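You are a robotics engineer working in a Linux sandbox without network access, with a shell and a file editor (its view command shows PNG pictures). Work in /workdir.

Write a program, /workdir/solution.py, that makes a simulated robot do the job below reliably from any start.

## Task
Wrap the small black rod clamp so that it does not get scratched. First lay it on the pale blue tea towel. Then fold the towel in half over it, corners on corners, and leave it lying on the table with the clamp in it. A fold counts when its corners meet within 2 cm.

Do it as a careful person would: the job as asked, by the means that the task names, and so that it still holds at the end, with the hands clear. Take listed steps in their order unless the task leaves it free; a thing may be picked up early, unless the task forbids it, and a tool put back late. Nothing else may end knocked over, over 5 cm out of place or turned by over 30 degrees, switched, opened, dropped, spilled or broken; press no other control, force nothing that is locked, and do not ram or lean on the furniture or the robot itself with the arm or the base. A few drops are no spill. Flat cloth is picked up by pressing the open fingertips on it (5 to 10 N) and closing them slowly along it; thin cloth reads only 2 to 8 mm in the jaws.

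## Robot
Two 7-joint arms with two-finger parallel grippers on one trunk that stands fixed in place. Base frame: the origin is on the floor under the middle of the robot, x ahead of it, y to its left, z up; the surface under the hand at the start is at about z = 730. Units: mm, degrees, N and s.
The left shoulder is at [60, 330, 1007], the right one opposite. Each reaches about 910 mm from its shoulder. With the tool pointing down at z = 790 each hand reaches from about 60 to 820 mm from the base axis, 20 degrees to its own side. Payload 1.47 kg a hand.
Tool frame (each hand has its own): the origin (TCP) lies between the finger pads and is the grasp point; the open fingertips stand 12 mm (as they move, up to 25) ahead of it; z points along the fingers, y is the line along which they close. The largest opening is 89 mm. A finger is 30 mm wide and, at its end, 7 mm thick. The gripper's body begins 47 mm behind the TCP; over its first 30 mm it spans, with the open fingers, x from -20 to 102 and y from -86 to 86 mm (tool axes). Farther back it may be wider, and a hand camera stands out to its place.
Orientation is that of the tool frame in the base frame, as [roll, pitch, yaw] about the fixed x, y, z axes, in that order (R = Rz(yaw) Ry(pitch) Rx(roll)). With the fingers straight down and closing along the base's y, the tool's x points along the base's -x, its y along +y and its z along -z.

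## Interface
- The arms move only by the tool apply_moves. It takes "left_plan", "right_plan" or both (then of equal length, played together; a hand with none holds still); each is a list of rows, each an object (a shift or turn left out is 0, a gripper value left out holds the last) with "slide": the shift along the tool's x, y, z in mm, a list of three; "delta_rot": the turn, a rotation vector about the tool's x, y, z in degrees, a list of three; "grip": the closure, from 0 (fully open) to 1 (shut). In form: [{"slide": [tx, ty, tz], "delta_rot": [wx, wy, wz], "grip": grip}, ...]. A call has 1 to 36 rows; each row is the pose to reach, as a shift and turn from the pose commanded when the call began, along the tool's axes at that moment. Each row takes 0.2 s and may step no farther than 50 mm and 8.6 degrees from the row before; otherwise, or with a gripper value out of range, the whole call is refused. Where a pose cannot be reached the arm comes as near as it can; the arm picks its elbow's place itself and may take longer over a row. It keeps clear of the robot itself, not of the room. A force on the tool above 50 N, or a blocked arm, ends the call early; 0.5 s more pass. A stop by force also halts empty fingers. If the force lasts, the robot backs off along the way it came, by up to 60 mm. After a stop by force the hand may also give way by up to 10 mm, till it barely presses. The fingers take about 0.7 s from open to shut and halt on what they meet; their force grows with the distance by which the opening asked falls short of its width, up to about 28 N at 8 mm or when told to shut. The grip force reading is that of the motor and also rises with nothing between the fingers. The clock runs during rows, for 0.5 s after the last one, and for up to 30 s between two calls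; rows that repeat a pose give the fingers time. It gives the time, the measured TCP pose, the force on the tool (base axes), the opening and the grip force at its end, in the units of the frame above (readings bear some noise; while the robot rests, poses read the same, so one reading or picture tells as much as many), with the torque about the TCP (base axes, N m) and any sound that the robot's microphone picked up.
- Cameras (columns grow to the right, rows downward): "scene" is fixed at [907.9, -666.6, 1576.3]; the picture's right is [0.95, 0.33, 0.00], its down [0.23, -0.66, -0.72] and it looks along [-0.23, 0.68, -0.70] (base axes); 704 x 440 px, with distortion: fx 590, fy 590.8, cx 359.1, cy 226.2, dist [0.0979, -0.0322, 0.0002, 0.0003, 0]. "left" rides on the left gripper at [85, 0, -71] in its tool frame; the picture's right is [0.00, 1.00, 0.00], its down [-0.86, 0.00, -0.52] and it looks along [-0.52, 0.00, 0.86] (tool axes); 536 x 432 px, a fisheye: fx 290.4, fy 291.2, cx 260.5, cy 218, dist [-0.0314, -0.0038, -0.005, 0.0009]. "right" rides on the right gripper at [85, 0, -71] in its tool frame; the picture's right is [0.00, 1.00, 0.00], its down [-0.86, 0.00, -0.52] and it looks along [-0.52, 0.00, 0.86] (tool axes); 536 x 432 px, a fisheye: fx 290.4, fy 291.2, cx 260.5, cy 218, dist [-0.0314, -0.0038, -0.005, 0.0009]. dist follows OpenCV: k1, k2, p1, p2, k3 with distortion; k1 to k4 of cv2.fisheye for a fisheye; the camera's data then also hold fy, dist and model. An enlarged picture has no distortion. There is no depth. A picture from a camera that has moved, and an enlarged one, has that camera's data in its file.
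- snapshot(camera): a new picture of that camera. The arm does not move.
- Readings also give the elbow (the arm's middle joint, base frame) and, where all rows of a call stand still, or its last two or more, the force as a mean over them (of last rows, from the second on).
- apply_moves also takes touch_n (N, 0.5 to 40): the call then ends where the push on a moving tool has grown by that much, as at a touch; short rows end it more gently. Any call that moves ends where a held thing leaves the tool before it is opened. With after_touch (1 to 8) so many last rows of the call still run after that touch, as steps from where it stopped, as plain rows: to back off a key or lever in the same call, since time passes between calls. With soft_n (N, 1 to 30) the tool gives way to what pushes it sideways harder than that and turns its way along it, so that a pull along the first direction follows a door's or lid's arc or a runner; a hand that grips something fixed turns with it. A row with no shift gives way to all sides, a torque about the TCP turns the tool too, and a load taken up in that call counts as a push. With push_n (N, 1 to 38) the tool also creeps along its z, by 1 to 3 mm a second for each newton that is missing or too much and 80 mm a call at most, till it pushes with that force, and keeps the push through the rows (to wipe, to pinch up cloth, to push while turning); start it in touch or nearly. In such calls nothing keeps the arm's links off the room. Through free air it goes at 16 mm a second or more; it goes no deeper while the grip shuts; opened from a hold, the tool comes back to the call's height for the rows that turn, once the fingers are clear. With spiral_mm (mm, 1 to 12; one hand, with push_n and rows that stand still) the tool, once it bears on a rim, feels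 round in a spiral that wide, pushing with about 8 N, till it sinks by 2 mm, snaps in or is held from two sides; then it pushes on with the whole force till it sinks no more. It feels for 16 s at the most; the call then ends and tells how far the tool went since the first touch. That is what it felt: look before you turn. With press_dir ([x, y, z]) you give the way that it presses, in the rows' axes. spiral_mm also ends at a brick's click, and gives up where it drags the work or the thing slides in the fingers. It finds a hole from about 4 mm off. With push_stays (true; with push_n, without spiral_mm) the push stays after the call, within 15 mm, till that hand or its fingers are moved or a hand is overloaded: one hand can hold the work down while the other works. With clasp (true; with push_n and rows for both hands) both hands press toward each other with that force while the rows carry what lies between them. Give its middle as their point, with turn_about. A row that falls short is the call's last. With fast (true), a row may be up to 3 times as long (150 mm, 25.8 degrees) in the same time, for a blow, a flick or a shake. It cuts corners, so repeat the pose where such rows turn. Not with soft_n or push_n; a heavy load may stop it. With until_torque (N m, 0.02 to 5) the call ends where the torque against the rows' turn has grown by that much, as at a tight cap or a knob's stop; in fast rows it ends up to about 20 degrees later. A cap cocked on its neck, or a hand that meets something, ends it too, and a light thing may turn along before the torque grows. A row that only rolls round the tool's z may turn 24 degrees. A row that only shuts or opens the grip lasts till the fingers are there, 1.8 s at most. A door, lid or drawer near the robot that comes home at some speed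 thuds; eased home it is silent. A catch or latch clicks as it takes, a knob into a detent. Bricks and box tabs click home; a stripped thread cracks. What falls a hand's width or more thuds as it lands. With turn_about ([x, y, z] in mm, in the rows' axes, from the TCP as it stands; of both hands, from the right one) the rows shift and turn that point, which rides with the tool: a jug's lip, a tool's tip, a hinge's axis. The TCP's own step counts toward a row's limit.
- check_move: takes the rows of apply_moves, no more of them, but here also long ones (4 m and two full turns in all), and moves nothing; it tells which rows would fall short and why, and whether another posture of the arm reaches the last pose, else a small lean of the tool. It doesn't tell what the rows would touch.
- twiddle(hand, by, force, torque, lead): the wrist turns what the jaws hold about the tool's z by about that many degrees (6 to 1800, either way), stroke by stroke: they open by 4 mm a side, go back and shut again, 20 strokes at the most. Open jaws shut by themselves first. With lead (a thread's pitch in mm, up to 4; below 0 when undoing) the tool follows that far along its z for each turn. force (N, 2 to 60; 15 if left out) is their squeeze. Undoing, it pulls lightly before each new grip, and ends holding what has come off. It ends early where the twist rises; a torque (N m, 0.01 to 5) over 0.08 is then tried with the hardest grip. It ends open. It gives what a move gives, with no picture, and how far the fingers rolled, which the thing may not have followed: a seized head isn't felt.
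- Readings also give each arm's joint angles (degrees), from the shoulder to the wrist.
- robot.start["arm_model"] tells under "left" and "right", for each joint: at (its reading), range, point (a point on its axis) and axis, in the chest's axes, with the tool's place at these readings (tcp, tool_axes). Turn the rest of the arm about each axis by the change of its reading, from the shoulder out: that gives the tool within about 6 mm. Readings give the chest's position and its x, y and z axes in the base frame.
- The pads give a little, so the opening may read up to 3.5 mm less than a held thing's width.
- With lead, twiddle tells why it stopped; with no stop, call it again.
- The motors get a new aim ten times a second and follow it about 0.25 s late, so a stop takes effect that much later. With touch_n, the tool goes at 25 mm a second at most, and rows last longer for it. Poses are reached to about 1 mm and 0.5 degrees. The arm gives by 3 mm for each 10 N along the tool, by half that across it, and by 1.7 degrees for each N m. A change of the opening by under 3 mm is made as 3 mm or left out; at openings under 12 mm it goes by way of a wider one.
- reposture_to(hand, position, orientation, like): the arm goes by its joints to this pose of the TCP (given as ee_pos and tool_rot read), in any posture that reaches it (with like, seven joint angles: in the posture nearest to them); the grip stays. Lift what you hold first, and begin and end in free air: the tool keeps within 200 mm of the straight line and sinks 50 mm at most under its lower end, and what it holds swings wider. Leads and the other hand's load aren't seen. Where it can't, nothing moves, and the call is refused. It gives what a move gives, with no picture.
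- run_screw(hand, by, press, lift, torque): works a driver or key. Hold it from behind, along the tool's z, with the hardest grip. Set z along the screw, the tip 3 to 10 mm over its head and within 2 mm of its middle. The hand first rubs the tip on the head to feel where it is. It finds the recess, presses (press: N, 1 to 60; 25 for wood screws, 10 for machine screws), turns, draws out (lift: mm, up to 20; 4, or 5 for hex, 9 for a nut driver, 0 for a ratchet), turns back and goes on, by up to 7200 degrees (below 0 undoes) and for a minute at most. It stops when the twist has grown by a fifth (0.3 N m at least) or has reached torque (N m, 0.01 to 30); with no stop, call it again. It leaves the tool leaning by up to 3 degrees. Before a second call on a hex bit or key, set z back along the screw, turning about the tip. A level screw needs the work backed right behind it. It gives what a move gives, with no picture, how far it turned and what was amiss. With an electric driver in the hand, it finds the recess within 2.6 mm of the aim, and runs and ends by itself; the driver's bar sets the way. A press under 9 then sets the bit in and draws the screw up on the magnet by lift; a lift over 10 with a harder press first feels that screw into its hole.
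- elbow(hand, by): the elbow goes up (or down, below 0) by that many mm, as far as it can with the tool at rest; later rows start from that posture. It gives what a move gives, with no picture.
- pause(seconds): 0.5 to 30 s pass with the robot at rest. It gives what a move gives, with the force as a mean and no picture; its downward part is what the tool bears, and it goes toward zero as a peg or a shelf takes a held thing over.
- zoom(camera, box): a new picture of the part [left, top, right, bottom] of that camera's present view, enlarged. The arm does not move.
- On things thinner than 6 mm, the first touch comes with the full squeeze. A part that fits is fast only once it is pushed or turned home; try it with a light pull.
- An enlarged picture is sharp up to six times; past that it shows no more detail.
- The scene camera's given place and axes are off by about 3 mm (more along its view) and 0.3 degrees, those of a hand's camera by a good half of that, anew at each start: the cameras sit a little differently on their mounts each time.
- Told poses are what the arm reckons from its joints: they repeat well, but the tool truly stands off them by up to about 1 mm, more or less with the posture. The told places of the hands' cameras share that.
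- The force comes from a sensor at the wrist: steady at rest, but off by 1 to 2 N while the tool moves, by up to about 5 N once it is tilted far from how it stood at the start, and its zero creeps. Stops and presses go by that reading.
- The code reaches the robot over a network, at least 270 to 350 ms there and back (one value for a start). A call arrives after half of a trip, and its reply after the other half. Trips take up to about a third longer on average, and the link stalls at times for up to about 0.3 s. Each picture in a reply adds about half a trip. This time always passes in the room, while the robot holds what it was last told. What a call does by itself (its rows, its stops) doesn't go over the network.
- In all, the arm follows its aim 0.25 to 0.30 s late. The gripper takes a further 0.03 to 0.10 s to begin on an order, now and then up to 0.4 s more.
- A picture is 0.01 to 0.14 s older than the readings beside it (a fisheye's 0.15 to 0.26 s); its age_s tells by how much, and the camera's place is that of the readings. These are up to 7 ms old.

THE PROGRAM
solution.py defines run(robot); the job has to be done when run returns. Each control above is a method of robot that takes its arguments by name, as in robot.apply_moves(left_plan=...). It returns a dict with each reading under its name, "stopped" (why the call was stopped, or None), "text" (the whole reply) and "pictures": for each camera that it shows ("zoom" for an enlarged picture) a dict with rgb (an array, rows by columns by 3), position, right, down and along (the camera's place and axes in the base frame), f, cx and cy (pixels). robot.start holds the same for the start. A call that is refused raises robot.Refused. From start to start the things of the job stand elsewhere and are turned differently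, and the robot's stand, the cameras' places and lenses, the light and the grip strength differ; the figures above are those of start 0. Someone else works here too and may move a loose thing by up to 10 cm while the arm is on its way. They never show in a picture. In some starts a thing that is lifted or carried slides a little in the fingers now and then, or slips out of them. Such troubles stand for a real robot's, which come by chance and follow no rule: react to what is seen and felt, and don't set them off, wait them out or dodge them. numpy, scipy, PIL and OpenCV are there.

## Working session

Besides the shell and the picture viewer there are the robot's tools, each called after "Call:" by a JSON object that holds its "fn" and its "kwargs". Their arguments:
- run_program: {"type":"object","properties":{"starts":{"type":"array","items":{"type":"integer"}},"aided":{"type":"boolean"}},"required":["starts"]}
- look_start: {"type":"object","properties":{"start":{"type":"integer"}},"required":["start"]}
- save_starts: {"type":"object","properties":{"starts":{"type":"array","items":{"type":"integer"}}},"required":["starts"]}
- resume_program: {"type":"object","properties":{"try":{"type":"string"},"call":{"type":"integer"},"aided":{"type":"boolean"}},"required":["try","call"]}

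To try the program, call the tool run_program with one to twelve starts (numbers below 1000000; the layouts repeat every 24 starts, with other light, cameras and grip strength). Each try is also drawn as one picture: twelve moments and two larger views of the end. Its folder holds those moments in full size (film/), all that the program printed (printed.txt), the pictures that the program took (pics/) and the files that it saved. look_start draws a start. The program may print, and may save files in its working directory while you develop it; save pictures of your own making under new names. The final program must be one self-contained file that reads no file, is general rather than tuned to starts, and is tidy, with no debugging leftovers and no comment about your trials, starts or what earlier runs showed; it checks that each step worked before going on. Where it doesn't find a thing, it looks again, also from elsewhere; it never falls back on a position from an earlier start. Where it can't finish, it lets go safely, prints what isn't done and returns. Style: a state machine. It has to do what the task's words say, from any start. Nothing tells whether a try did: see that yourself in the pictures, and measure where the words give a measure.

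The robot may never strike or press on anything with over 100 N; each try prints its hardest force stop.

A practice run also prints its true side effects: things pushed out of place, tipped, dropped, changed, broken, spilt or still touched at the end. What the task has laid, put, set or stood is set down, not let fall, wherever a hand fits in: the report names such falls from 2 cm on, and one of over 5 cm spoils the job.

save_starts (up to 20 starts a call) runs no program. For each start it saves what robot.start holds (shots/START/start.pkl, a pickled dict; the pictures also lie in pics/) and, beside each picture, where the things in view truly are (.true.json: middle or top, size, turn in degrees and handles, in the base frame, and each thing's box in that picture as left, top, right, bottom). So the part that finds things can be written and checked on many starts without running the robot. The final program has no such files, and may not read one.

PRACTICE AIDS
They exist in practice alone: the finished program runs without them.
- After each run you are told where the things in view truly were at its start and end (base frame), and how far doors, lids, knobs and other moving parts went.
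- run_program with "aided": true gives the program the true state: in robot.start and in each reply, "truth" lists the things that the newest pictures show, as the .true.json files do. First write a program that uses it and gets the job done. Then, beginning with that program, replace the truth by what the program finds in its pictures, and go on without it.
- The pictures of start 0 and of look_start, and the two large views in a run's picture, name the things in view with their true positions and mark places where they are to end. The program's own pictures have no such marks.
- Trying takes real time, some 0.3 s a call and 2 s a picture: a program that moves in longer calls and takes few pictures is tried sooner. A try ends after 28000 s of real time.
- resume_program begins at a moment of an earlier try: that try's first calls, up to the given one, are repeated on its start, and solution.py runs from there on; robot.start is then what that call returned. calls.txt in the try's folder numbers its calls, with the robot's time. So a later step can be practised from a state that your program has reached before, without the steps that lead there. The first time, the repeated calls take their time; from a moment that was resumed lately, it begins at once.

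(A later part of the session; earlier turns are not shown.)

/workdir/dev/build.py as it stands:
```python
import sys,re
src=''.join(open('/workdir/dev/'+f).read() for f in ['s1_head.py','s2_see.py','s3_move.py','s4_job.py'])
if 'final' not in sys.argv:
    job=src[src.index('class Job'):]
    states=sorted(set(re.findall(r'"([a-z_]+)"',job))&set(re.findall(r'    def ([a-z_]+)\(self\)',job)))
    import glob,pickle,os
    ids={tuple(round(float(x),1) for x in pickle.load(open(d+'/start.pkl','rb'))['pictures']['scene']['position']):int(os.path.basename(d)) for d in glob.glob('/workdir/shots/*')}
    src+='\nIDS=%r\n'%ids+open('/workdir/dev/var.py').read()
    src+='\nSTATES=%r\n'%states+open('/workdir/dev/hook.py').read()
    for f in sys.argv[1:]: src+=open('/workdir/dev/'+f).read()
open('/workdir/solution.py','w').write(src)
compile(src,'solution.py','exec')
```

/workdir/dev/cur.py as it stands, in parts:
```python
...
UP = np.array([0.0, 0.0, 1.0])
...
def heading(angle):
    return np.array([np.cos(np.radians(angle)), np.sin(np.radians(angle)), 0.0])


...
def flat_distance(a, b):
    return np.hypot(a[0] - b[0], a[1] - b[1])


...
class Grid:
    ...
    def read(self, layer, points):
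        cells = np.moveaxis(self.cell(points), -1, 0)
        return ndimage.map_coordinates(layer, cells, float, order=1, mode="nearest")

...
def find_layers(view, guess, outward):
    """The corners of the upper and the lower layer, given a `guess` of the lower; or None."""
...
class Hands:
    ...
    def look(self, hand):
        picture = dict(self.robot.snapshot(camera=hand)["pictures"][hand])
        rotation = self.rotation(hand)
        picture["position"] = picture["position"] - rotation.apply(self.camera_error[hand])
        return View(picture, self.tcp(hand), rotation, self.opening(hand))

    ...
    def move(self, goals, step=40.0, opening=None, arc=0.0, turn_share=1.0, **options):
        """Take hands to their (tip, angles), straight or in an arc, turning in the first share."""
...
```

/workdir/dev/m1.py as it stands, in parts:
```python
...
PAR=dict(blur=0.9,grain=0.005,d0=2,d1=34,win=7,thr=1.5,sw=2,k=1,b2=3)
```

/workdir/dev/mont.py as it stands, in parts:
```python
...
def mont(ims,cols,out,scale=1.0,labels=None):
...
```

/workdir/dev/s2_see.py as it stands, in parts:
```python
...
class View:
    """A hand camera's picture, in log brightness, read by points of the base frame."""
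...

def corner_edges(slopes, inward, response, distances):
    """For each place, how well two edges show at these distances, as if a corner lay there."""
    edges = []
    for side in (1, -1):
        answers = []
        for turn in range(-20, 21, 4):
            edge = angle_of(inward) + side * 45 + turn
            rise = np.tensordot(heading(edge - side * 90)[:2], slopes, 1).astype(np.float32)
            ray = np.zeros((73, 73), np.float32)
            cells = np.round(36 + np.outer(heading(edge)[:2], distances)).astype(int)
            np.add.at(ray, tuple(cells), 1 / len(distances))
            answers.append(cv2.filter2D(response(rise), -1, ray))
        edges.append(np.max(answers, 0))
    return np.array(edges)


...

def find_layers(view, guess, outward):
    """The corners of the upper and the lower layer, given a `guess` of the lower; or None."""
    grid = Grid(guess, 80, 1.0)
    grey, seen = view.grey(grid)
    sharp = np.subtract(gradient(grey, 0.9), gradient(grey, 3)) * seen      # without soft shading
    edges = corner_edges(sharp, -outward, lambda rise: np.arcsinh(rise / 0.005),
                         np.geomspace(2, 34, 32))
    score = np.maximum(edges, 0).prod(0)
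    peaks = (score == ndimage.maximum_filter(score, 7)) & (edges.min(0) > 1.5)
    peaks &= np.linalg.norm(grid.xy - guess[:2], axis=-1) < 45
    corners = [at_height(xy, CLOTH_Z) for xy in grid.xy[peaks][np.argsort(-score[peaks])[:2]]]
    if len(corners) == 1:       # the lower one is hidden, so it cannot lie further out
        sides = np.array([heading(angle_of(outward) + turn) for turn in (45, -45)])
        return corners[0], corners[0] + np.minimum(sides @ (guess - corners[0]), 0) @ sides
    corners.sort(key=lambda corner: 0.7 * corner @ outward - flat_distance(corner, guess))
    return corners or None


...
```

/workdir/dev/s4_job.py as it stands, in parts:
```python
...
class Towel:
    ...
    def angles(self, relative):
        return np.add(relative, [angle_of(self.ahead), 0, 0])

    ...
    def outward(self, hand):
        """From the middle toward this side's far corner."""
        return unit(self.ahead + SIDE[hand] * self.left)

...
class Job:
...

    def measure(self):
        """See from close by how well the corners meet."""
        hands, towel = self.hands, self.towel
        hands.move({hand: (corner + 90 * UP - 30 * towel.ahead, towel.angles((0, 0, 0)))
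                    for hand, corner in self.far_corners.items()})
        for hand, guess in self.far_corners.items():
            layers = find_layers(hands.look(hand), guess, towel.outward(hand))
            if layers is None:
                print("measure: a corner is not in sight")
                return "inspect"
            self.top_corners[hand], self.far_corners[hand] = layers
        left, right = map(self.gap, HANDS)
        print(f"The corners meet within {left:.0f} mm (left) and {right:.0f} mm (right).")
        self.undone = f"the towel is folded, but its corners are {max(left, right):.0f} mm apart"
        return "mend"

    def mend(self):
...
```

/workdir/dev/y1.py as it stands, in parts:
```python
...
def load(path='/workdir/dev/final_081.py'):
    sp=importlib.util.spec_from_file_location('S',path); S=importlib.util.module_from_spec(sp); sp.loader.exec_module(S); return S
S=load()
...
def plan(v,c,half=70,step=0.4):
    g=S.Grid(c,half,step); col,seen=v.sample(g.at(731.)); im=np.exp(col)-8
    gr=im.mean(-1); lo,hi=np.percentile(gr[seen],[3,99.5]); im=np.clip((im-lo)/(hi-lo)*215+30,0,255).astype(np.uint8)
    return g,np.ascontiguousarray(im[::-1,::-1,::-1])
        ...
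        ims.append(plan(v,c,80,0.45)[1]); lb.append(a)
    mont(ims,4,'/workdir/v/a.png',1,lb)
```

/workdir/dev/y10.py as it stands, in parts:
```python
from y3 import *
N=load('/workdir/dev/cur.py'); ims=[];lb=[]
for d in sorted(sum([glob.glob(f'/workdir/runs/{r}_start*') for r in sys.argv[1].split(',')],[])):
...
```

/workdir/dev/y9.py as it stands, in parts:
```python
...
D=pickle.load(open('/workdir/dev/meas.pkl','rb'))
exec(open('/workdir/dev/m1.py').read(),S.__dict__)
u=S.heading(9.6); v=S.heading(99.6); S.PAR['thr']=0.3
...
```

Call:
{"fn": "resume_program", "kwargs": {"try": "082_start69", "call": 91, "aided": true}}

```text
start 69: the program ran to its end; ended at 205 s after 19 calls; force stops 0; side effects: none; picture: runs/096_start69/film.png
truly, at the start (base frame, mm): rod clamp middle [680.0, 387.0, 742.0], turned 13.0 degrees; tea towel middle [549.0, -51.0, 731.0], its own corners [[678.0, 129.0, 731.0], [380.0, 79.0, 731.0], [425.0, -221.0, 731.0], [723.0, -171.0, 731.0]], 100% lying open; tea table top top [665.0, 300.0, 730.0], turned -90.0 degrees; mug middle [470.0, 418.0, 777.0], turned -140.0 degrees; mug middle [650.0, 489.0, 777.0], turned -100.0 degrees; mug middle [500.0, 589.0, 777.0], turned 180.0 degrees; flask cup middle [850.0, 400.0, 962.0], turned -90.0 degrees; vacuum flask middle [850.0, 400.0, 856.0], turned -90.0 degrees
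truly, at the end (base frame, mm): tea towel middle [575.0, -46.0, 735.0], its own corners [[623.0, 107.0, 731.0], [630.0, 100.0, 735.0], [659.0, -182.0, 732.0], [660.0, -181.0, 731.0]], 51% lying open; tea table top top [665.0, 300.0, 730.0], turned -90.0 degrees; mug middle [470.0, 418.0, 777.0], turned -140.0 degrees; vacuum flask middle [850.0, 400.0, 856.0], turned -90.0 degrees; mug middle [650.0, 489.0, 777.0], turned -100.0 degrees; flask cup middle [850.0, 400.0, 962.0], turned -90.0 degrees
true gap 3,-15,4|-1,-1,1 bot 0,0,0|0,0,0
The corners meet within 16 mm (left) and 1 mm (right).
true gap 6,-8,4|-1,-1,1 bot -4,-4,0|0,0,0
The corners meet within 12 mm (left) and 1 mm (right).
```

```bash
cd /workdir/dev && cp final_081.py ../solution.py && cat s1_head.py s2_see.py s3_move.py s4_job.py > cur.py && cat > y11.py <<'EOF'
from y1 import *
import pickle
N=load('/workdir/dev/cur.py'); exec(open('/workdir/dev/m1.py').read().replace('def find_layers','def peaks_of').replace('def corner_edges','def _unused'),N.__dict__); N.PAR['thr']=0.9
u=S.heading(9.6); v=S.heading(99.6); ims=[];lb=[]
for a in sys.argv[1:]:
    r,idx=a.split(':'); V=pickle.load(open(glob.glob(f'/workdir/runs/{r}_start*/spy.pkl')[0],'rb'))
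    for i in map(int,idx.split(',')):
        p,tcp,R,op,guess,o=V[i]; W=N.View(p,tcp,Rotation.from_matrix(R),op); N.peaks_of(W,guess,o); xy,sc,rr=N.PK
        f=lambda d:f'{d[:2]@u[:2]:.0f},{d[:2]@v[:2]:.0f}'
        print(r,i,' '.join(f'({f(a-guess[:2])}) {c[0]:.1f}/{c[1]:.1f}' for a,c in list(zip(xy,rr))[:4]))
        ims.append(plan(W,guess-15*o,55,0.35)[1]); lb.append(f'{r}:{i}')
mont(ims,5,'/workdir/v/a.png',1,lb)
EOF
python3 y11.py 094:1,8,13,15,-1 092:2,14,15,18,-2
```

```text
094 1 (2,-0) 3.1/3.2 (-22,2) 3.1/2.3 (-42,3) 3.0/0.9 (-29,5) 2.5/0.9
094 8 (-1,-1) 3.3/3.0 (-16,1) 3.3/1.5 (-40,18) 2.5/1.7 (-26,1) 3.2/1.3
094 13 (2,-0) 3.2/3.5 (-13,19) 2.1/2.2 (2,13) 1.2/3.3 (1,19) 1.0/3.3
094 15 (3,0) 2.8/3.3 (1,19) 1.1/3.2 (-6,1) 2.2/1.3 (-9,30) 1.0/2.5
094 -1 (3,1) 3.0/3.1 (-23,31) 3.3/1.2 (-13,2) 3.0/1.1 (3,20) 0.9/3.0
092 2 (-2,0) 3.7/3.2 (-14,1) 1.3/3.1 (-17,-9) 2.7/1.5 (-3,-15) 3.6/1.0
092 14 (-1,-1) 3.2/3.2 (-3,-24) 3.0/2.7 (-8,-23) 2.0/3.0 (-4,-34) 3.3/1.0
092 15 (0,0) 3.3/3.3 (-11,-1) 3.8/2.5 (-44,2) 4.0/1.1 (-35,2) 3.8/1.1
092 18 (0,1) 3.7/3.2 (-2,-24) 3.5/1.6 (-2,-9) 3.5/1.4 (-16,-18) 3.0/1.5
092 -2 (0,0) 3.2/3.1 (-2,-24) 3.0/2.6 (-6,-22) 2.3/2.9 (-36,0) 1.0/3.1
```

View /workdir/v/a.png

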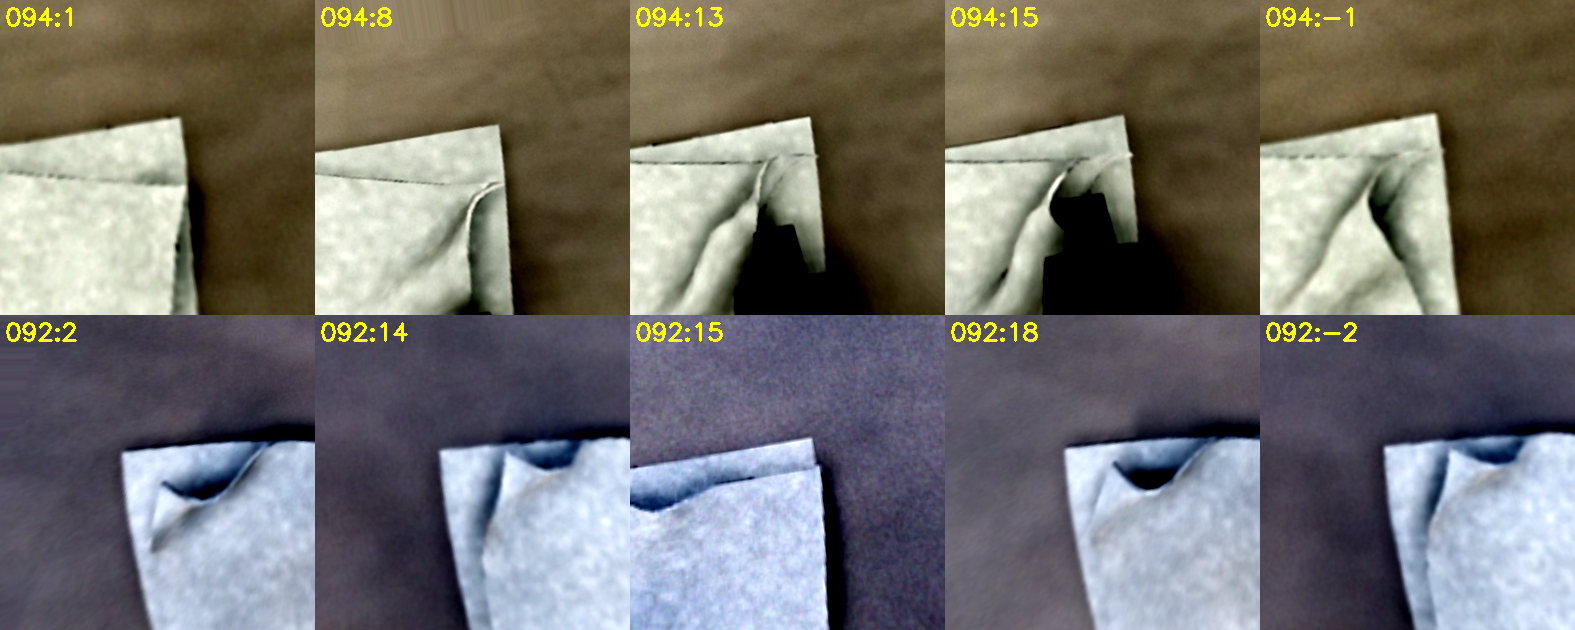

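```bash
cd /workdir/dev && python3 - <<'EOF'
s=open('s4_job.py').read()
a=s.index('    def measure(self):'); b=s.index('        left, right = map(self.gap, HANDS)')
s=s[:a]+'''    def measure(self):
        """See how well the corners meet, from two heights, as a thin edge may show from one."""
        hands, towel = self.hands, self.towel
        found = {hand: [] for hand in HANDS}
        for height in (90, 40):
            hands.move({hand: (corner + height * UP - 30 * towel.ahead, towel.angles((0, 0, 0)))
                        for hand, corner in self.far_corners.items()})
            for hand, guess in self.far_corners.items():
                found[hand].append(find_layers(hands.look(hand), guess, towel.outward(hand)))
        if not all(map(any, found.values())):
            print("measure: a corner is not in sight")
            return "inspect"
        for hand, pairs in found.items():
            widest = max(filter(None, pairs), key=lambda pair: flat_distance(*pair))
            self.top_corners[hand], self.far_corners[hand] = widest
'''+s[b:]
s=s.replace('''        left, right = map(self.gap, HANDS)
        print(f"The corners meet within {left:.0f} mm (left) and {right:.0f} mm (right).")
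''','''        left, right = map(self.gap, HANDS)
        print(f"The corners are {left:.0f} mm (left) and {right:.0f} mm (right) apart.")
''')
open('s4_job.py','w').write(s)
EOF
python3 build.py final && cp ../solution.py cur.py && awk 'length>100' ../solution.py; python3 -m pyflakes ../solution.py 2>&1 | head; wc -l ../solution.py; sed -n '/    def align/,$p' s4_job.py
```

```text
python3.13: No module named pyflakes
1047 ../solution.py
    def align(self):
        """Look where the far corners have come to lie, and bring the held ones over them."""
        hands, towel, expected = self.hands, self.towel, self.far_corners[RIGHT]
        for hand, guess in self.far_corners.items():
            find = partial(find_corner, guess=guess, inward=-towel.outward(hand), reach=40)
            corner = find([hands.look(hand)])
            if corner is None:
                hands.shift({side: 15 * (UP - towel.ahead) for side in HANDS}, step=8)
                corner = find([hands.look(hand)])
            if corner is not None:          # or else it is taken to lie where it was drawn to
                self.far_corners[hand] = corner
        hands.move(self.lay_poses(LAY_PLACE), step=8)
        slid_back = (expected - self.far_corners[RIGHT]) @ towel.ahead
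        slack = np.clip(1.5 * (slid_back - 4), 0, 12)       # in the fold, where it would pleat
        hands.shift({LEFT: -LEFT_DESCENT * UP, RIGHT: slack * towel.ahead}, step=4)
        return "release"

    def release(self):
        """Open the jaws and draw them off over the corners, which fall forward."""
        hands, towel = self.hands, self.towel
        left_corner = at_height(hands.tip(LEFT) + LEFT_FLAP * towel.outward(LEFT), CLOTH_Z)
        self.top_corners = {LEFT: left_corner, RIGHT: self.far_corners[RIGHT]}
        self.remedies = {hand: list(REMEDIES[hand]) for hand in HANDS}
        follow = {LEFT: hands.rotation(LEFT).apply([0, 0.5, 0]), RIGHT: 0}  # off the cloth below
        hands.play({hand: [(hands.tip(hand) + follow[hand] * opening, hands.rotation(hand), opening)
                           for opening in (12, 18, 24)] for hand in HANDS})
        hands.shift({hand: 40 * towel.outward(hand) + 15 * UP for hand in HANDS}, step=6)
        hands.move({hand: (hands.tip(hand) + 45 * UP, towel.angles((LAY_ANGLES[hand][0], 0, 0)))
                    for hand in HANDS}, step=15)
        return "smooth"

    def stroke(self, hand, place, opening):
        """Sweep outward over a top corner, which may stand up, and come down at `place`."""
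        self.hands.grip({hand: opening})
        for back, height, step in ((60, 60, 40), (60, 14, 25), (16, 13, 6), (0, 3, 4)):
            tip = place - back * self.towel.outward(hand) + height * UP
            self.hands.move({hand: (tip, self.towel.angles(SMOOTH_ANGLES))}, step=step)

    def uncrease(self, corner):
        """Work the pinch's crease out of the left corner by bending it the other way."""
        hands, wide, inward = self.hands, 36, -self.towel.outward(LEFT)
        self.stroke(LEFT, corner + CREASE_INSET * inward, wide)
        hands.press(LEFT, 5, [(0, None)] * 5)
        hands.press(LEFT, 5, [(inward * c / 2, wide - c) for c in np.linspace(3.5, 17, 5)])
        self.far_corners[LEFT] = self.far_corners[LEFT] + 5 * inward
        hands.shift({LEFT: UP * 60}, step=10)

    def brush(self, hand, height):
        """Sweep the upper layer along an edge toward its corner, and stop when that meets."""
        hands, towel = self.hands, self.towel
        top, below = self.top_corners[hand], self.far_corners[hand]
        across, along = sorted([towel.ahead, SIDE[hand] * towel.left], key=(below - top).dot)
        start, angles = top - 85 * along - 18 * across + height * UP, towel.angles((0, 0, 0))
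        hands.grip({hand: 0})
        hands.move({hand: (start + 40 * UP, angles)})
        for way in range(0, 85, 6):
            hands.move({hand: (start + way * along, angles)}, step=10)
            layers = find_layers(hands.look(hand), below, towel.outward(hand))
            if not layers or flat_distance(layers[1], below) > 6 or (below - layers[0]) @ along < 7:
                break
        hands.shift({hand: UP * 60}, step=10)

    def smooth(self):
        """Stroke both top corners flat."""
        self.uncrease(self.top_corners[LEFT])
        self.stroke(RIGHT, self.top_corners[RIGHT] - 15 * self.towel.outward(RIGHT), 0)
        self.hands.shift({RIGHT: UP * 60}, step=10)
        return "inspect"

    def inspect(self):
        """See that the towel lies in half and hides the clamp."""
        towel = self.towel
        middle = np.mean([*self.far_corners.values()], 0) - towel.length / 4 * towel.ahead
        views = self.look_down(middle - 70 * towel.ahead, 200, 15)
        if not any(flat_distance(shape.centre, middle) < 40 and 0.4 < shape.area / towel.area < 0.7
                   for shape in map(Towel, pale_rectangles(views))):
            print("inspect: the towel does not lie in half")
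            return "survey"
        if find_clamp(views, self.table) is not None:
            self.undone = "the clamp is not inside the folded towel"
            return "give_up"
        return "measure"

    def gap(self, hand):
        return flat_distance(self.top_corners[hand], self.far_corners[hand])

    def measure(self):
        """See how well the corners meet, from two heights, as a thin edge may show from one."""
        hands, towel = self.hands, self.towel
        found = {hand: [] for hand in HANDS}
        for height in (90, 40):
            hands.move({hand: (corner + height * UP - 30 * towel.ahead, towel.angles((0, 0, 0)))
                        for hand, corner in self.far_corners.items()})
            for hand, guess in self.far_corners.items():
                found[hand].append(find_layers(hands.look(hand), guess, towel.outward(hand)))
        if not all(map(any, found.values())):
            print("measure: a corner is not in sight")
            return "inspect"
        for hand, pairs in found.items():
            widest = max(filter(None, pairs), key=lambda pair: flat_distance(*pair))
            self.top_corners[hand], self.far_corners[hand] = widest
        left, right = map(self.gap, HANDS)
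        print(f"The corners are {left:.0f} mm (left) and {right:.0f} mm (right) apart.")
        self.undone = f"the towel is folded, but its corners are {max(left, right):.0f} mm apart"
        return "mend"

    def mend(self):
        """Try the next remedy on the worse corner, unless it is neat or nothing is left to try."""
        hand = max(HANDS, key=self.gap)
        if self.gap(hand) <= NEAT_GAP or not self.remedies[hand]:
            return "done" if self.gap(hand) <= ALLOWED_GAP else "give_up"
        height = self.remedies[hand].pop(0)
        if height is None:
            self.uncrease((self.top_corners[hand] + self.far_corners[hand]) / 2)
        else:
            self.brush(hand, height)
        return "inspect"


def run(robot):
    Job(robot).work()
```

Call:
{"fn": "run_program", "kwargs": {"starts": [72,73,74,75,76,77,78,79,80,81,82,83]}}

```text
start 72: the program ran to its end; ended at 181 s after 98 calls; force stops 0; side effects: none; picture: runs/097_start72/film.png
truly, at the start (base frame, mm): rod clamp middle [397.0, -37.0, 742.0], turned -14.0 degrees; tea towel middle [599.0, -51.0, 731.0], its own corners [[728.0, 129.0, 731.0], [430.0, 79.0, 731.0], [475.0, -222.0, 731.0], [773.0, -171.0, 731.0]], 100% lying open; tea table top top [715.0, 300.0, 730.0], turned -90.0 degrees; mug middle [443.0, 330.0, 777.0], turned -140.0 degrees; mug middle [623.0, 400.0, 777.0], turned -100.0 degrees; mug middle [473.0, 500.0, 777.0], turned 180.0 degrees
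truly, at the end (base frame, mm): rod clamp middle [570.0, -43.0, 743.0], turned -82.0 degrees; tea towel middle [586.0, -50.0, 735.0], its own corners [[636.0, 103.0, 731.0], [634.0, 98.0, 738.0], [675.0, -180.0, 731.0], [670.0, -189.0, 731.0]], 51% lying open; tea table top top [715.0, 300.0, 730.0], turned -90.0 degrees; mug middle [443.0, 330.0, 777.0], turned -140.0 degrees; mug middle [623.0, 400.0, 777.0], turned -100.0 degrees; vacuum flask middle [900.0, 400.0, 856.0], turned -90.0 degrees; mug middle [473.0, 500.0, 777.0], turned 180.0 degrees
truly, parts that move: kettle switch turns from 0 (shut) to 14 (open) degrees: 0 at the start, 0 to 0 on the way, 0 at the end; kettle lid turns from 0 (shut) to 82 (open) degrees: -0 at the start, -0 to -0 on the way, -0 at the end
The corners are 9 mm (left) and 12 mm (right) apart.
The clamp is wrapped.

start 73: the program ran to its end; ended at 201 s after 106 calls; force stops 0; side effects: none; picture: runs/097_start73/film.png
truly, at the start (base frame, mm): rod clamp middle [620.0, 289.0, 742.0], turned 91.0 degrees; tea towel middle [599.0, -101.0, 731.0], its own corners [[728.0, 79.0, 731.0], [430.0, 29.0, 731.0], [475.0, -272.0, 731.0], [773.0, -221.0, 731.0]], 100% lying open; tea table top top [715.0, 250.0, 730.0], turned -90.0 degrees; mug middle [550.0, 570.0, 777.0], turned 180.0 degrees; mug middle [520.0, 400.0, 777.0], turned -140.0 degrees
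truly, at the end (base frame, mm): tea towel middle [594.0, -100.0, 736.0], its own corners [[663.0, 47.0, 731.0], [660.0, 44.0, 736.0], [654.0, -245.0, 739.0], [664.0, -246.0, 731.0]], 50% lying open; tea table top top [715.0, 250.0, 730.0], turned -90.0 degrees; mug middle [520.0, 400.0, 777.0], turned -140.0 degrees; vacuum flask middle [900.0, 350.0, 856.0], turned -90.0 degrees; flask cup middle [900.0, 350.0, 962.0], turned -90.0 degrees
truly, parts that move: kettle lid turns from 0 (shut) to 82 (open) degrees: -0 at the start, -0 to -0 on the way, -0 at the end; kettle switch turns from 0 (shut) to 14 (open) degrees: 0 at the start, 0 to 0 on the way, 0 at the end
The corners are 7 mm (left) and 14 mm (right) apart.
The clamp is wrapped.

start 74: the program ran to its end; ended at 193 s after 103 calls; force stops 0; side effects: none; picture: runs/097_start74/film.png
truly, at the start (base frame, mm): rod clamp middle [347.0, 319.0, 742.0], turned 28.0 degrees; tea towel middle [549.0, -51.0, 731.0], its own corners [[678.0, 129.0, 731.0], [380.0, 79.0, 731.0], [425.0, -222.0, 731.0], [723.0, -171.0, 731.0]], 100% lying open; tea table top top [665.0, 300.0, 730.0], turned -90.0 degrees; mug middle [470.0, 369.0, 777.0], turned -140.0 degrees; mug middle [650.0, 439.0, 777.0], turned -100.0 degrees; mug middle [500.0, 539.0, 777.0], turned 180.0 degrees
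truly, at the end (base frame, mm): tea towel middle [576.0, -45.0, 736.0], its own corners [[627.0, 108.0, 731.0], [626.0, 106.0, 733.0], [654.0, -179.0, 733.0], [660.0, -184.0, 731.0]], 50% lying open; tea table top top [665.0, 300.0, 730.0], turned -90.0 degrees; mug middle [470.0, 369.0, 777.0], turned -140.0 degrees; mug middle [650.0, 439.0, 777.0], turned -100.0 degrees; vacuum flask middle [850.0, 400.0, 856.0], turned -90.0 degrees; flask cup middle [850.0, 400.0, 962.0], turned -90.0 degrees
truly, parts that move: kettle lid turns from 0 (shut) to 82 (open) degrees: -0 at the start, -0 to -0 on the way, -0 at the end; kettle switch turns from 0 (shut) to 14 (open) degrees: 0 at the start, 0 to 0 on the way, 0 at the end
The corners are 0 mm (left) and 7 mm (right) apart.
The clamp is wrapped.

start 75: the program ran to its end; ended at 183 s after 98 calls; force stops 0; side effects: none; picture: runs/097_start75/film.png
truly, at the start (base frame, mm): rod clamp middle [763.0, 228.0, 742.0], turned 135.0 degrees; tea towel middle [649.0, -1.0, 731.0], its own corners [[778.0, 179.0, 731.0], [480.0, 129.0, 731.0], [525.0, -172.0, 731.0], [823.0, -121.0, 731.0]], 100% lying open; tea table top top [765.0, 350.0, 730.0], turned -90.0 degrees; mug middle [506.0, 380.0, 777.0], turned -140.0 degrees; mug middle [536.0, 550.0, 777.0], turned 180.0 degrees; mug middle [686.0, 450.0, 777.0], turned -100.0 degrees
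truly, at the end (base frame, mm): rod clamp middle [568.0, -9.0, 743.0], turned 96.0 degrees; tea towel middle [584.0, -12.0, 736.0], its own corners [[639.0, 140.0, 731.0], [634.0, 139.0, 733.0], [660.0, -149.0, 733.0], [668.0, -152.0, 731.0]], 50% lying open; tea table top top [765.0, 350.0, 730.0], turned -90.0 degrees; mug middle [506.0, 380.0, 777.0], turned -140.0 degrees; mug middle [686.0, 450.0, 777.0], turned -100.0 degrees; mug middle [536.0, 550.0, 777.0], turned 180.0 degrees
truly, parts that move: kettle lid turns from 0 (shut) to 82 (open) degrees: -0 at the start, -0 to -0 on the way, -0 at the end; kettle switch turns from 0 (shut) to 14 (open) degrees: 0 at the start, 0 to 0 on the way, 0 at the end
The corners are 8 mm (left) and 12 mm (right) apart.
The clamp is wrapped.

start 76: the program ran to its end; ended at 188 s after 98 calls; force stops 0; side effects: none; picture: runs/097_start76/film.png
truly, at the start (base frame, mm): rod clamp middle [352.0, 212.0, 742.0], turned 81.0 degrees; tea towel middle [549.0, -101.0, 731.0], its own corners [[678.0, 79.0, 731.0], [380.0, 29.0, 731.0], [425.0, -272.0, 731.0], [723.0, -221.0, 731.0]], 100% lying open; tea table top top [665.0, 250.0, 730.0], turned -90.0 degrees; mug middle [525.0, 280.0, 777.0], turned -140.0 degrees; mug middle [556.0, 450.0, 777.0], turned 180.0 degrees; mug middle [706.0, 350.0, 777.0], turned -100.0 degrees; water cooler cold paddle middle [785.0, -645.0, 801.0], turned to -0.0 degrees (shut 0.0, open 22.0)
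truly, at the end (base frame, mm): rod clamp middle [559.0, -86.0, 743.0], turned 97.0 degrees; tea towel middle [573.0, -94.0, 735.0], its own corners [[622.0, 59.0, 731.0], [620.0, 58.0, 734.0], [662.0, -222.0, 731.0], [659.0, -233.0, 731.0]], 51% lying open; tea table top top [665.0, 250.0, 730.0], turned -90.0 degrees; mug middle [525.0, 280.0, 777.0], turned -140.0 degrees; mug middle [706.0, 350.0, 777.0], turned -100.0 degrees; flask cup middle [850.0, 350.0, 962.0], turned -90.0 degrees; mug middle [556.0, 450.0, 777.0], turned 180.0 degrees
truly, parts that move: water cooler cold paddle turns from 0 (shut) to 22 (open) degrees: -0 at the start, -0 to -0 on the way, -0 at the end; kettle lid turns from 0 (shut) to 82 (open) degrees: -0 at the start, -0 to -0 on the way, -0 at the end; kettle switch turns from 0 (shut) to 14 (open) degrees: 0 at the start, 0 to 0 on the way, 0 at the end
The corners are 5 mm (left) and 13 mm (right) apart.
The clamp is wrapped.

start 77: the program ran to its end; ended at 191 s after 106 calls; force stops 0; side effects: none; picture: runs/097_start77/film.png
truly, at the start (base frame, mm): rod clamp middle [700.0, 269.0, 742.0], turned -41.0 degrees; tea towel middle [599.0, -1.0, 731.0], its own corners [[728.0, 179.0, 731.0], [430.0, 129.0, 731.0], [475.0, -172.0, 731.0], [773.0, -121.0, 731.0]], 100% lying open; tea table top top [715.0, 350.0, 730.0], turned -90.0 degrees; mug middle [602.0, 380.0, 777.0], turned -140.0 degrees; mug middle [632.0, 550.0, 777.0], turned 180.0 degrees; mug middle [782.0, 450.0, 777.0], turned -100.0 degrees
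truly, at the end (base frame, mm): rod clamp middle [568.0, 9.0, 743.0], turned -81.0 degrees; tea towel middle [585.0, 1.0, 735.0], its own corners [[633.0, 155.0, 731.0], [633.0, 152.0, 733.0], [675.0, -125.0, 732.0], [670.0, -136.0, 731.0]], 51% lying open; tea table top top [715.0, 350.0, 730.0], turned -90.0 degrees; mug middle [602.0, 380.0, 777.0], turned -140.0 degrees; mug middle [782.0, 450.0, 777.0], turned -100.0 degrees; mug middle [632.0, 550.0, 777.0], turned 180.0 degrees; flask cup middle [900.0, 450.0, 962.0], turned -90.0 degrees; vacuum flask middle [900.0, 450.0, 856.0], turned -90.0 degrees
truly, parts that move: kettle switch turns from 0 (shut) to 14 (open) degrees: 0 at the start, 0 to 0 on the way, 0 at the end; kettle lid turns from 0 (shut) to 82 (open) degrees: -0 at the start, -0 to -0 on the way, -0 at the end
The corners are 0 mm (left) and 13 mm (right) apart.
The clamp is wrapped.

start 78: the program ran to its end; ended at 192 s after 109 calls; force stops 0; side effects: none; picture: runs/097_start78/film.png
truly, at the start (base frame, mm): rod clamp middle [436.0, 205.0, 742.0], turned 155.0 degrees; tea towel middle [549.0, -1.0, 731.0], its own corners [[678.0, 179.0, 731.0], [380.0, 129.0, 731.0], [425.0, -172.0, 731.0], [723.0, -121.0, 731.0]], 100% lying open; tea table top top [665.0, 350.0, 730.0], turned -90.0 degrees; mug middle [569.0, 380.0, 777.0], turned -140.0 degrees; mug middle [599.0, 550.0, 777.0], turned 180.0 degrees; mug middle [749.0, 450.0, 777.0], turned -100.0 degrees; flask cup middle [850.0, 450.0, 962.0], turned -90.0 degrees; vacuum flask middle [850.0, 450.0, 856.0], turned -90.0 degrees
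truly, at the end (base frame, mm): rod clamp middle [560.0, 8.0, 743.0], turned 97.0 degrees; tea towel middle [576.0, 3.0, 735.0], its own corners [[628.0, 156.0, 731.0], [627.0, 152.0, 733.0], [661.0, -127.0, 731.0], [659.0, -136.0, 731.0]], 51% lying open; tea table top top [665.0, 350.0, 730.0], turned -90.0 degrees; mug middle [569.0, 380.0, 777.0], turned -140.0 degrees; mug middle [749.0, 450.0, 777.0], turned -100.0 degrees; flask cup middle [850.0, 450.0, 962.0], turned -90.0 degrees; vacuum flask middle [850.0, 450.0, 856.0], turned -90.0 degrees; mug middle [599.0, 550.0, 777.0], turned 180.0 degrees
truly, parts that move: kettle lid turns from 0 (shut) to 82 (open) degrees: -0 at the start, -0 to -0 on the way, -0 at the end; kettle switch turns from 0 (shut) to 14 (open) degrees: 0 at the start, 0 to 0 on the way, 0 at the end; water cooler cold paddle turns from 0 (shut) to 22 (open) degrees: -0 at the start, -0 to -0 on the way, -0 at the end
lay_down: a hand lost its hold
The corners are 6 mm (left) and 10 mm (right) apart.
The clamp is wrapped.

start 79: the program ran to its end; ended at 191 s after 103 calls; force stops 0; side effects: none; picture: runs/097_start79/film.png
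truly, at the start (base frame, mm): rod clamp middle [550.0, 234.0, 742.0], turned -143.0 degrees; tea towel middle [649.0, -1.0, 731.0], its own corners [[778.0, 179.0, 731.0], [480.0, 129.0, 731.0], [525.0, -172.0, 731.0], [823.0, -121.0, 731.0]], 100% lying open; tea table top top [765.0, 350.0, 730.0], turned -90.0 degrees; mug middle [640.0, 380.0, 777.0], turned -140.0 degrees; mug middle [670.0, 550.0, 777.0], turned 180.0 degrees
truly, at the end (base frame, mm): tea towel middle [587.0, -15.0, 736.0], its own corners [[643.0, 135.0, 731.0], [642.0, 131.0, 739.0], [671.0, -145.0, 732.0], [664.0, -158.0, 731.0]], 50% lying open; tea table top top [765.0, 350.0, 730.0], turned -90.0 degrees; mug middle [640.0, 380.0, 777.0], turned -140.0 degrees; mug middle [820.0, 450.0, 777.0], turned -100.0 degrees; mug middle [670.0, 550.0, 777.0], turned 180.0 degrees
truly, parts that move: kettle lid turns from 0 (shut) to 82 (open) degrees: -0 at the start, -0 to -0 on the way, -0 at the end; kettle switch turns from 0 (shut) to 14 (open) degrees: 0 at the start, 0 to 0 on the way, 0 at the end
The corners are 9 mm (left) and 15 mm (right) apart.
The clamp is wrapped.

start 80: the program ran to its end; ended at 183 s after 98 calls; force stops 0; side effects: none; picture: runs/097_start80/film.png
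truly, at the start (base frame, mm): rod clamp middle [372.0, 387.0, 742.0], turned -91.0 degrees; tea towel middle [599.0, -1.0, 731.0], its own corners [[728.0, 179.0, 731.0], [430.0, 129.0, 731.0], [475.0, -172.0, 731.0], [773.0, -121.0, 731.0]], 100% lying open; tea table top top [715.0, 350.0, 730.0], turned -90.0 degrees; mug middle [520.0, 421.0, 777.0], turned -140.0 degrees; mug middle [700.0, 491.0, 777.0], turned -100.0 degrees; mug middle [550.0, 591.0, 777.0], turned 180.0 degrees; flask cup middle [900.0, 450.0, 962.0], turned -90.0 degrees; vacuum flask middle [900.0, 450.0, 856.0], turned -90.0 degrees
truly, at the end (base frame, mm): rod clamp middle [568.0, 7.0, 743.0], turned -83.0 degrees; tea towel middle [581.0, 1.0, 735.0], its own corners [[631.0, 155.0, 731.0], [631.0, 151.0, 734.0], [668.0, -129.0, 731.0], [667.0, -137.0, 731.0]], 51% lying open; tea table top top [715.0, 350.0, 730.0], turned -90.0 degrees; mug middle [520.0, 421.0, 777.0], turned -140.0 degrees; mug middle [700.0, 491.0, 777.0], turned -100.0 degrees; vacuum flask middle [900.0, 450.0, 856.0], turned -90.0 degrees; flask cup middle [900.0, 450.0, 962.0], turned -90.0 degrees
truly, parts that move: kettle switch turns from 0 (shut) to 14 (open) degrees: 0 at the start, 0 to 0 on the way, 0 at the end; kettle lid turns from 0 (shut) to 82 (open) degrees: -0 at the start, -0 to -0 on the way, -0 at the end
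The corners are 0 mm (left) and 10 mm (right) apart.
The clamp is wrapped.

start 81: the program ran to its end; ended at 187 s after 98 calls; force stops 0; side effects: none; picture: runs/097_start81/film.png
truly, at the start (base frame, mm): rod clamp middle [477.0, 218.0, 742.0], turned -4.0 degrees; tea towel middle [599.0, -1.0, 731.0], its own corners [[728.0, 179.0, 731.0], [430.0, 129.0, 731.0], [475.0, -172.0, 731.0], [773.0, -121.0, 731.0]], 100% lying open; tea table top top [715.0, 350.0, 730.0], turned -90.0 degrees; mug middle [553.0, 380.0, 777.0], turned -140.0 degrees; mug middle [583.0, 550.0, 777.0], turned 180.0 degrees; mug middle [733.0, 450.0, 777.0], turned -100.0 degrees
truly, at the end (base frame, mm): rod clamp middle [571.0, 0.0, 743.0], turned -83.0 degrees; tea towel middle [587.0, -3.0, 735.0], its own corners [[638.0, 151.0, 731.0], [639.0, 148.0, 733.0], [673.0, -132.0, 731.0], [670.0, -142.0, 731.0]], 51% lying open; tea table top top [715.0, 350.0, 730.0], turned -90.0 degrees; mug middle [553.0, 380.0, 777.0], turned -140.0 degrees; mug middle [733.0, 450.0, 777.0], turned -100.0 degrees; vacuum flask middle [900.0, 450.0, 856.0], turned -90.0 degrees; flask cup middle [900.0, 450.0, 962.0], turned -90.0 degrees; mug middle [583.0, 550.0, 777.0], turned 180.0 degrees
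truly, parts that move: kettle switch turns from 0 (shut) to 14 (open) degrees: 0 at the start, 0 to 0 on the way, 0 at the end; kettle lid turns from 0 (shut) to 82 (open) degrees: -0 at the start, -0 to -0 on the way, -0 at the end
The corners are 0 mm (left) and 12 mm (right) apart.
The clamp is wrapped.

start 82: the program ran to its end; ended at 180 s after 98 calls; force stops 0; side effects: none; picture: runs/097_start82/film.png
truly, at the start (base frame, mm): rod clamp middle [576.0, 151.0, 742.0], turned -166.0 degrees; tea towel middle [649.0, -101.0, 731.0], its own corners [[778.0, 79.0, 731.0], [480.0, 29.0, 731.0], [525.0, -272.0, 731.0], [823.0, -221.0, 731.0]], 100% lying open; tea table top top [765.0, 250.0, 730.0], turned -90.0 degrees; mug middle [453.0, 280.0, 777.0], turned -140.0 degrees; mug middle [633.0, 350.0, 777.0], turned -100.0 degrees; mug middle [483.0, 450.0, 777.0], turned 180.0 degrees
truly, at the end (base frame, mm): rod clamp middle [578.0, -110.0, 743.0], turned 96.0 degrees; tea towel middle [591.0, -114.0, 735.0], its own corners [[646.0, 38.0, 731.0], [640.0, 38.0, 733.0], [678.0, -245.0, 731.0], [672.0, -255.0, 731.0]], 51% lying open; mug middle [453.0, 280.0, 777.0], turned -140.0 degrees; mug middle [633.0, 350.0, 777.0], turned -100.0 degrees; mug middle [483.0, 450.0, 777.0], turned 180.0 degrees
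truly, parts that move: kettle lid turns from 0 (shut) to 82 (open) degrees: -0 at the start, -0 to -0 on the way, -0 at the end; kettle switch turns from 0 (shut) to 14 (open) degrees: 0 at the start, 0 to 0 on the way, 0 at the end
The corners are 8 mm (left) and 12 mm (right) apart.
The clamp is wrapped.

start 83: the program ran to its end; ended at 186 s after 98 calls; force stops 0; side effects: mug was pushed out of place; picture: runs/097_start83/film.png
truly, at the start (base frame, mm): rod clamp middle [455.0, 461.0, 742.0], turned 152.0 degrees; tea towel middle [649.0, -51.0, 731.0], its own corners [[778.0, 129.0, 731.0], [480.0, 79.0, 731.0], [525.0, -222.0, 731.0], [823.0, -171.0, 731.0]], 100% lying open; tea table top top [765.0, 300.0, 730.0], turned -90.0 degrees; mug middle [570.0, 419.0, 777.0], turned -140.0 degrees
truly, at the end (base frame, mm): rod clamp middle [574.0, -58.0, 743.0], turned 97.0 degrees; tea towel middle [586.0, -59.0, 736.0], its own corners [[634.0, 96.0, 731.0], [634.0, 92.0, 735.0], [673.0, -191.0, 731.0], [670.0, -197.0, 731.0]], 51% lying open; tea table top top [765.0, 300.0, 730.0], turned -90.0 degrees; mug middle [613.0, 392.0, 777.0], turned -77.0 degrees
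truly, parts that move: kettle lid turns from 0 (shut) to 82 (open) degrees: -0 at the start, -0 to -0 on the way, -0 at the end; kettle switch turns from 0 (shut) to 14 (open) degrees: 0 at the start, 0 to 0 on the way, 0 at the end
The corners are 6 mm (left) and 9 mm (right) apart.
The clamp is wrapped.
```

```bash
cd /workdir; ls runs | tail -20; ls runs/097_start83 runs/097_start83/film; ls runs/097_start83/pics | head -100; cat runs/097_start83/printed.txt
```

```text
089_start69
090_start69
091_start66
092_start2
093_start52
094_start60
095_start58
096_start69
097_start72
097_start73
097_start74
097_start75
097_start76
097_start77
097_start78
097_start79
097_start80
097_start81
097_start82
097_start83
runs/097_start83:
calls.txt
film
film.png
pics
printed.txt
solution.py

runs/097_start83/film:
00_0s.png
01_13s.png
02_31s.png
03_43s.png
04_56s.png
05_69s.png
06_92s.png
07_107s.png
08_122s.png
09_141s.png
10_168s.png
11_186s.png
000_left.json
000_left.png
000_right.json
000_right.png
000_scene.json
000_scene.png
005_left.json
005_left.png
006_right.json
006_right.png
009_left.json
009_left.png
010_right.json
010_right.png
012_left.json
012_left.png
015_left.json
015_left.png
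016_right.json
016_right.png
018_left.json
018_left.png
021_left.json
021_left.png
023_left.json
023_left.png
034_left.json
034_left.png
037_left.json
037_left.png
055_left.json
055_left.png
056_right.json
056_right.png
058_left.json
058_left.png
059_right.json
059_right.png
062_left.json
062_left.png
063_right.json
063_right.png
066_left.json
066_left.png
067_right.json
067_right.png
084_left.json
084_left.png
085_right.json
085_right.png
110_left.json
110_left.png
111_right.json
111_right.png
113_left.json
113_left.png
114_right.json
114_right.png
117_left.json
117_left.png
118_right.json
118_right.png
The corners are 6 mm (left) and 9 mm (right) apart.
The clamp is wrapped.
```

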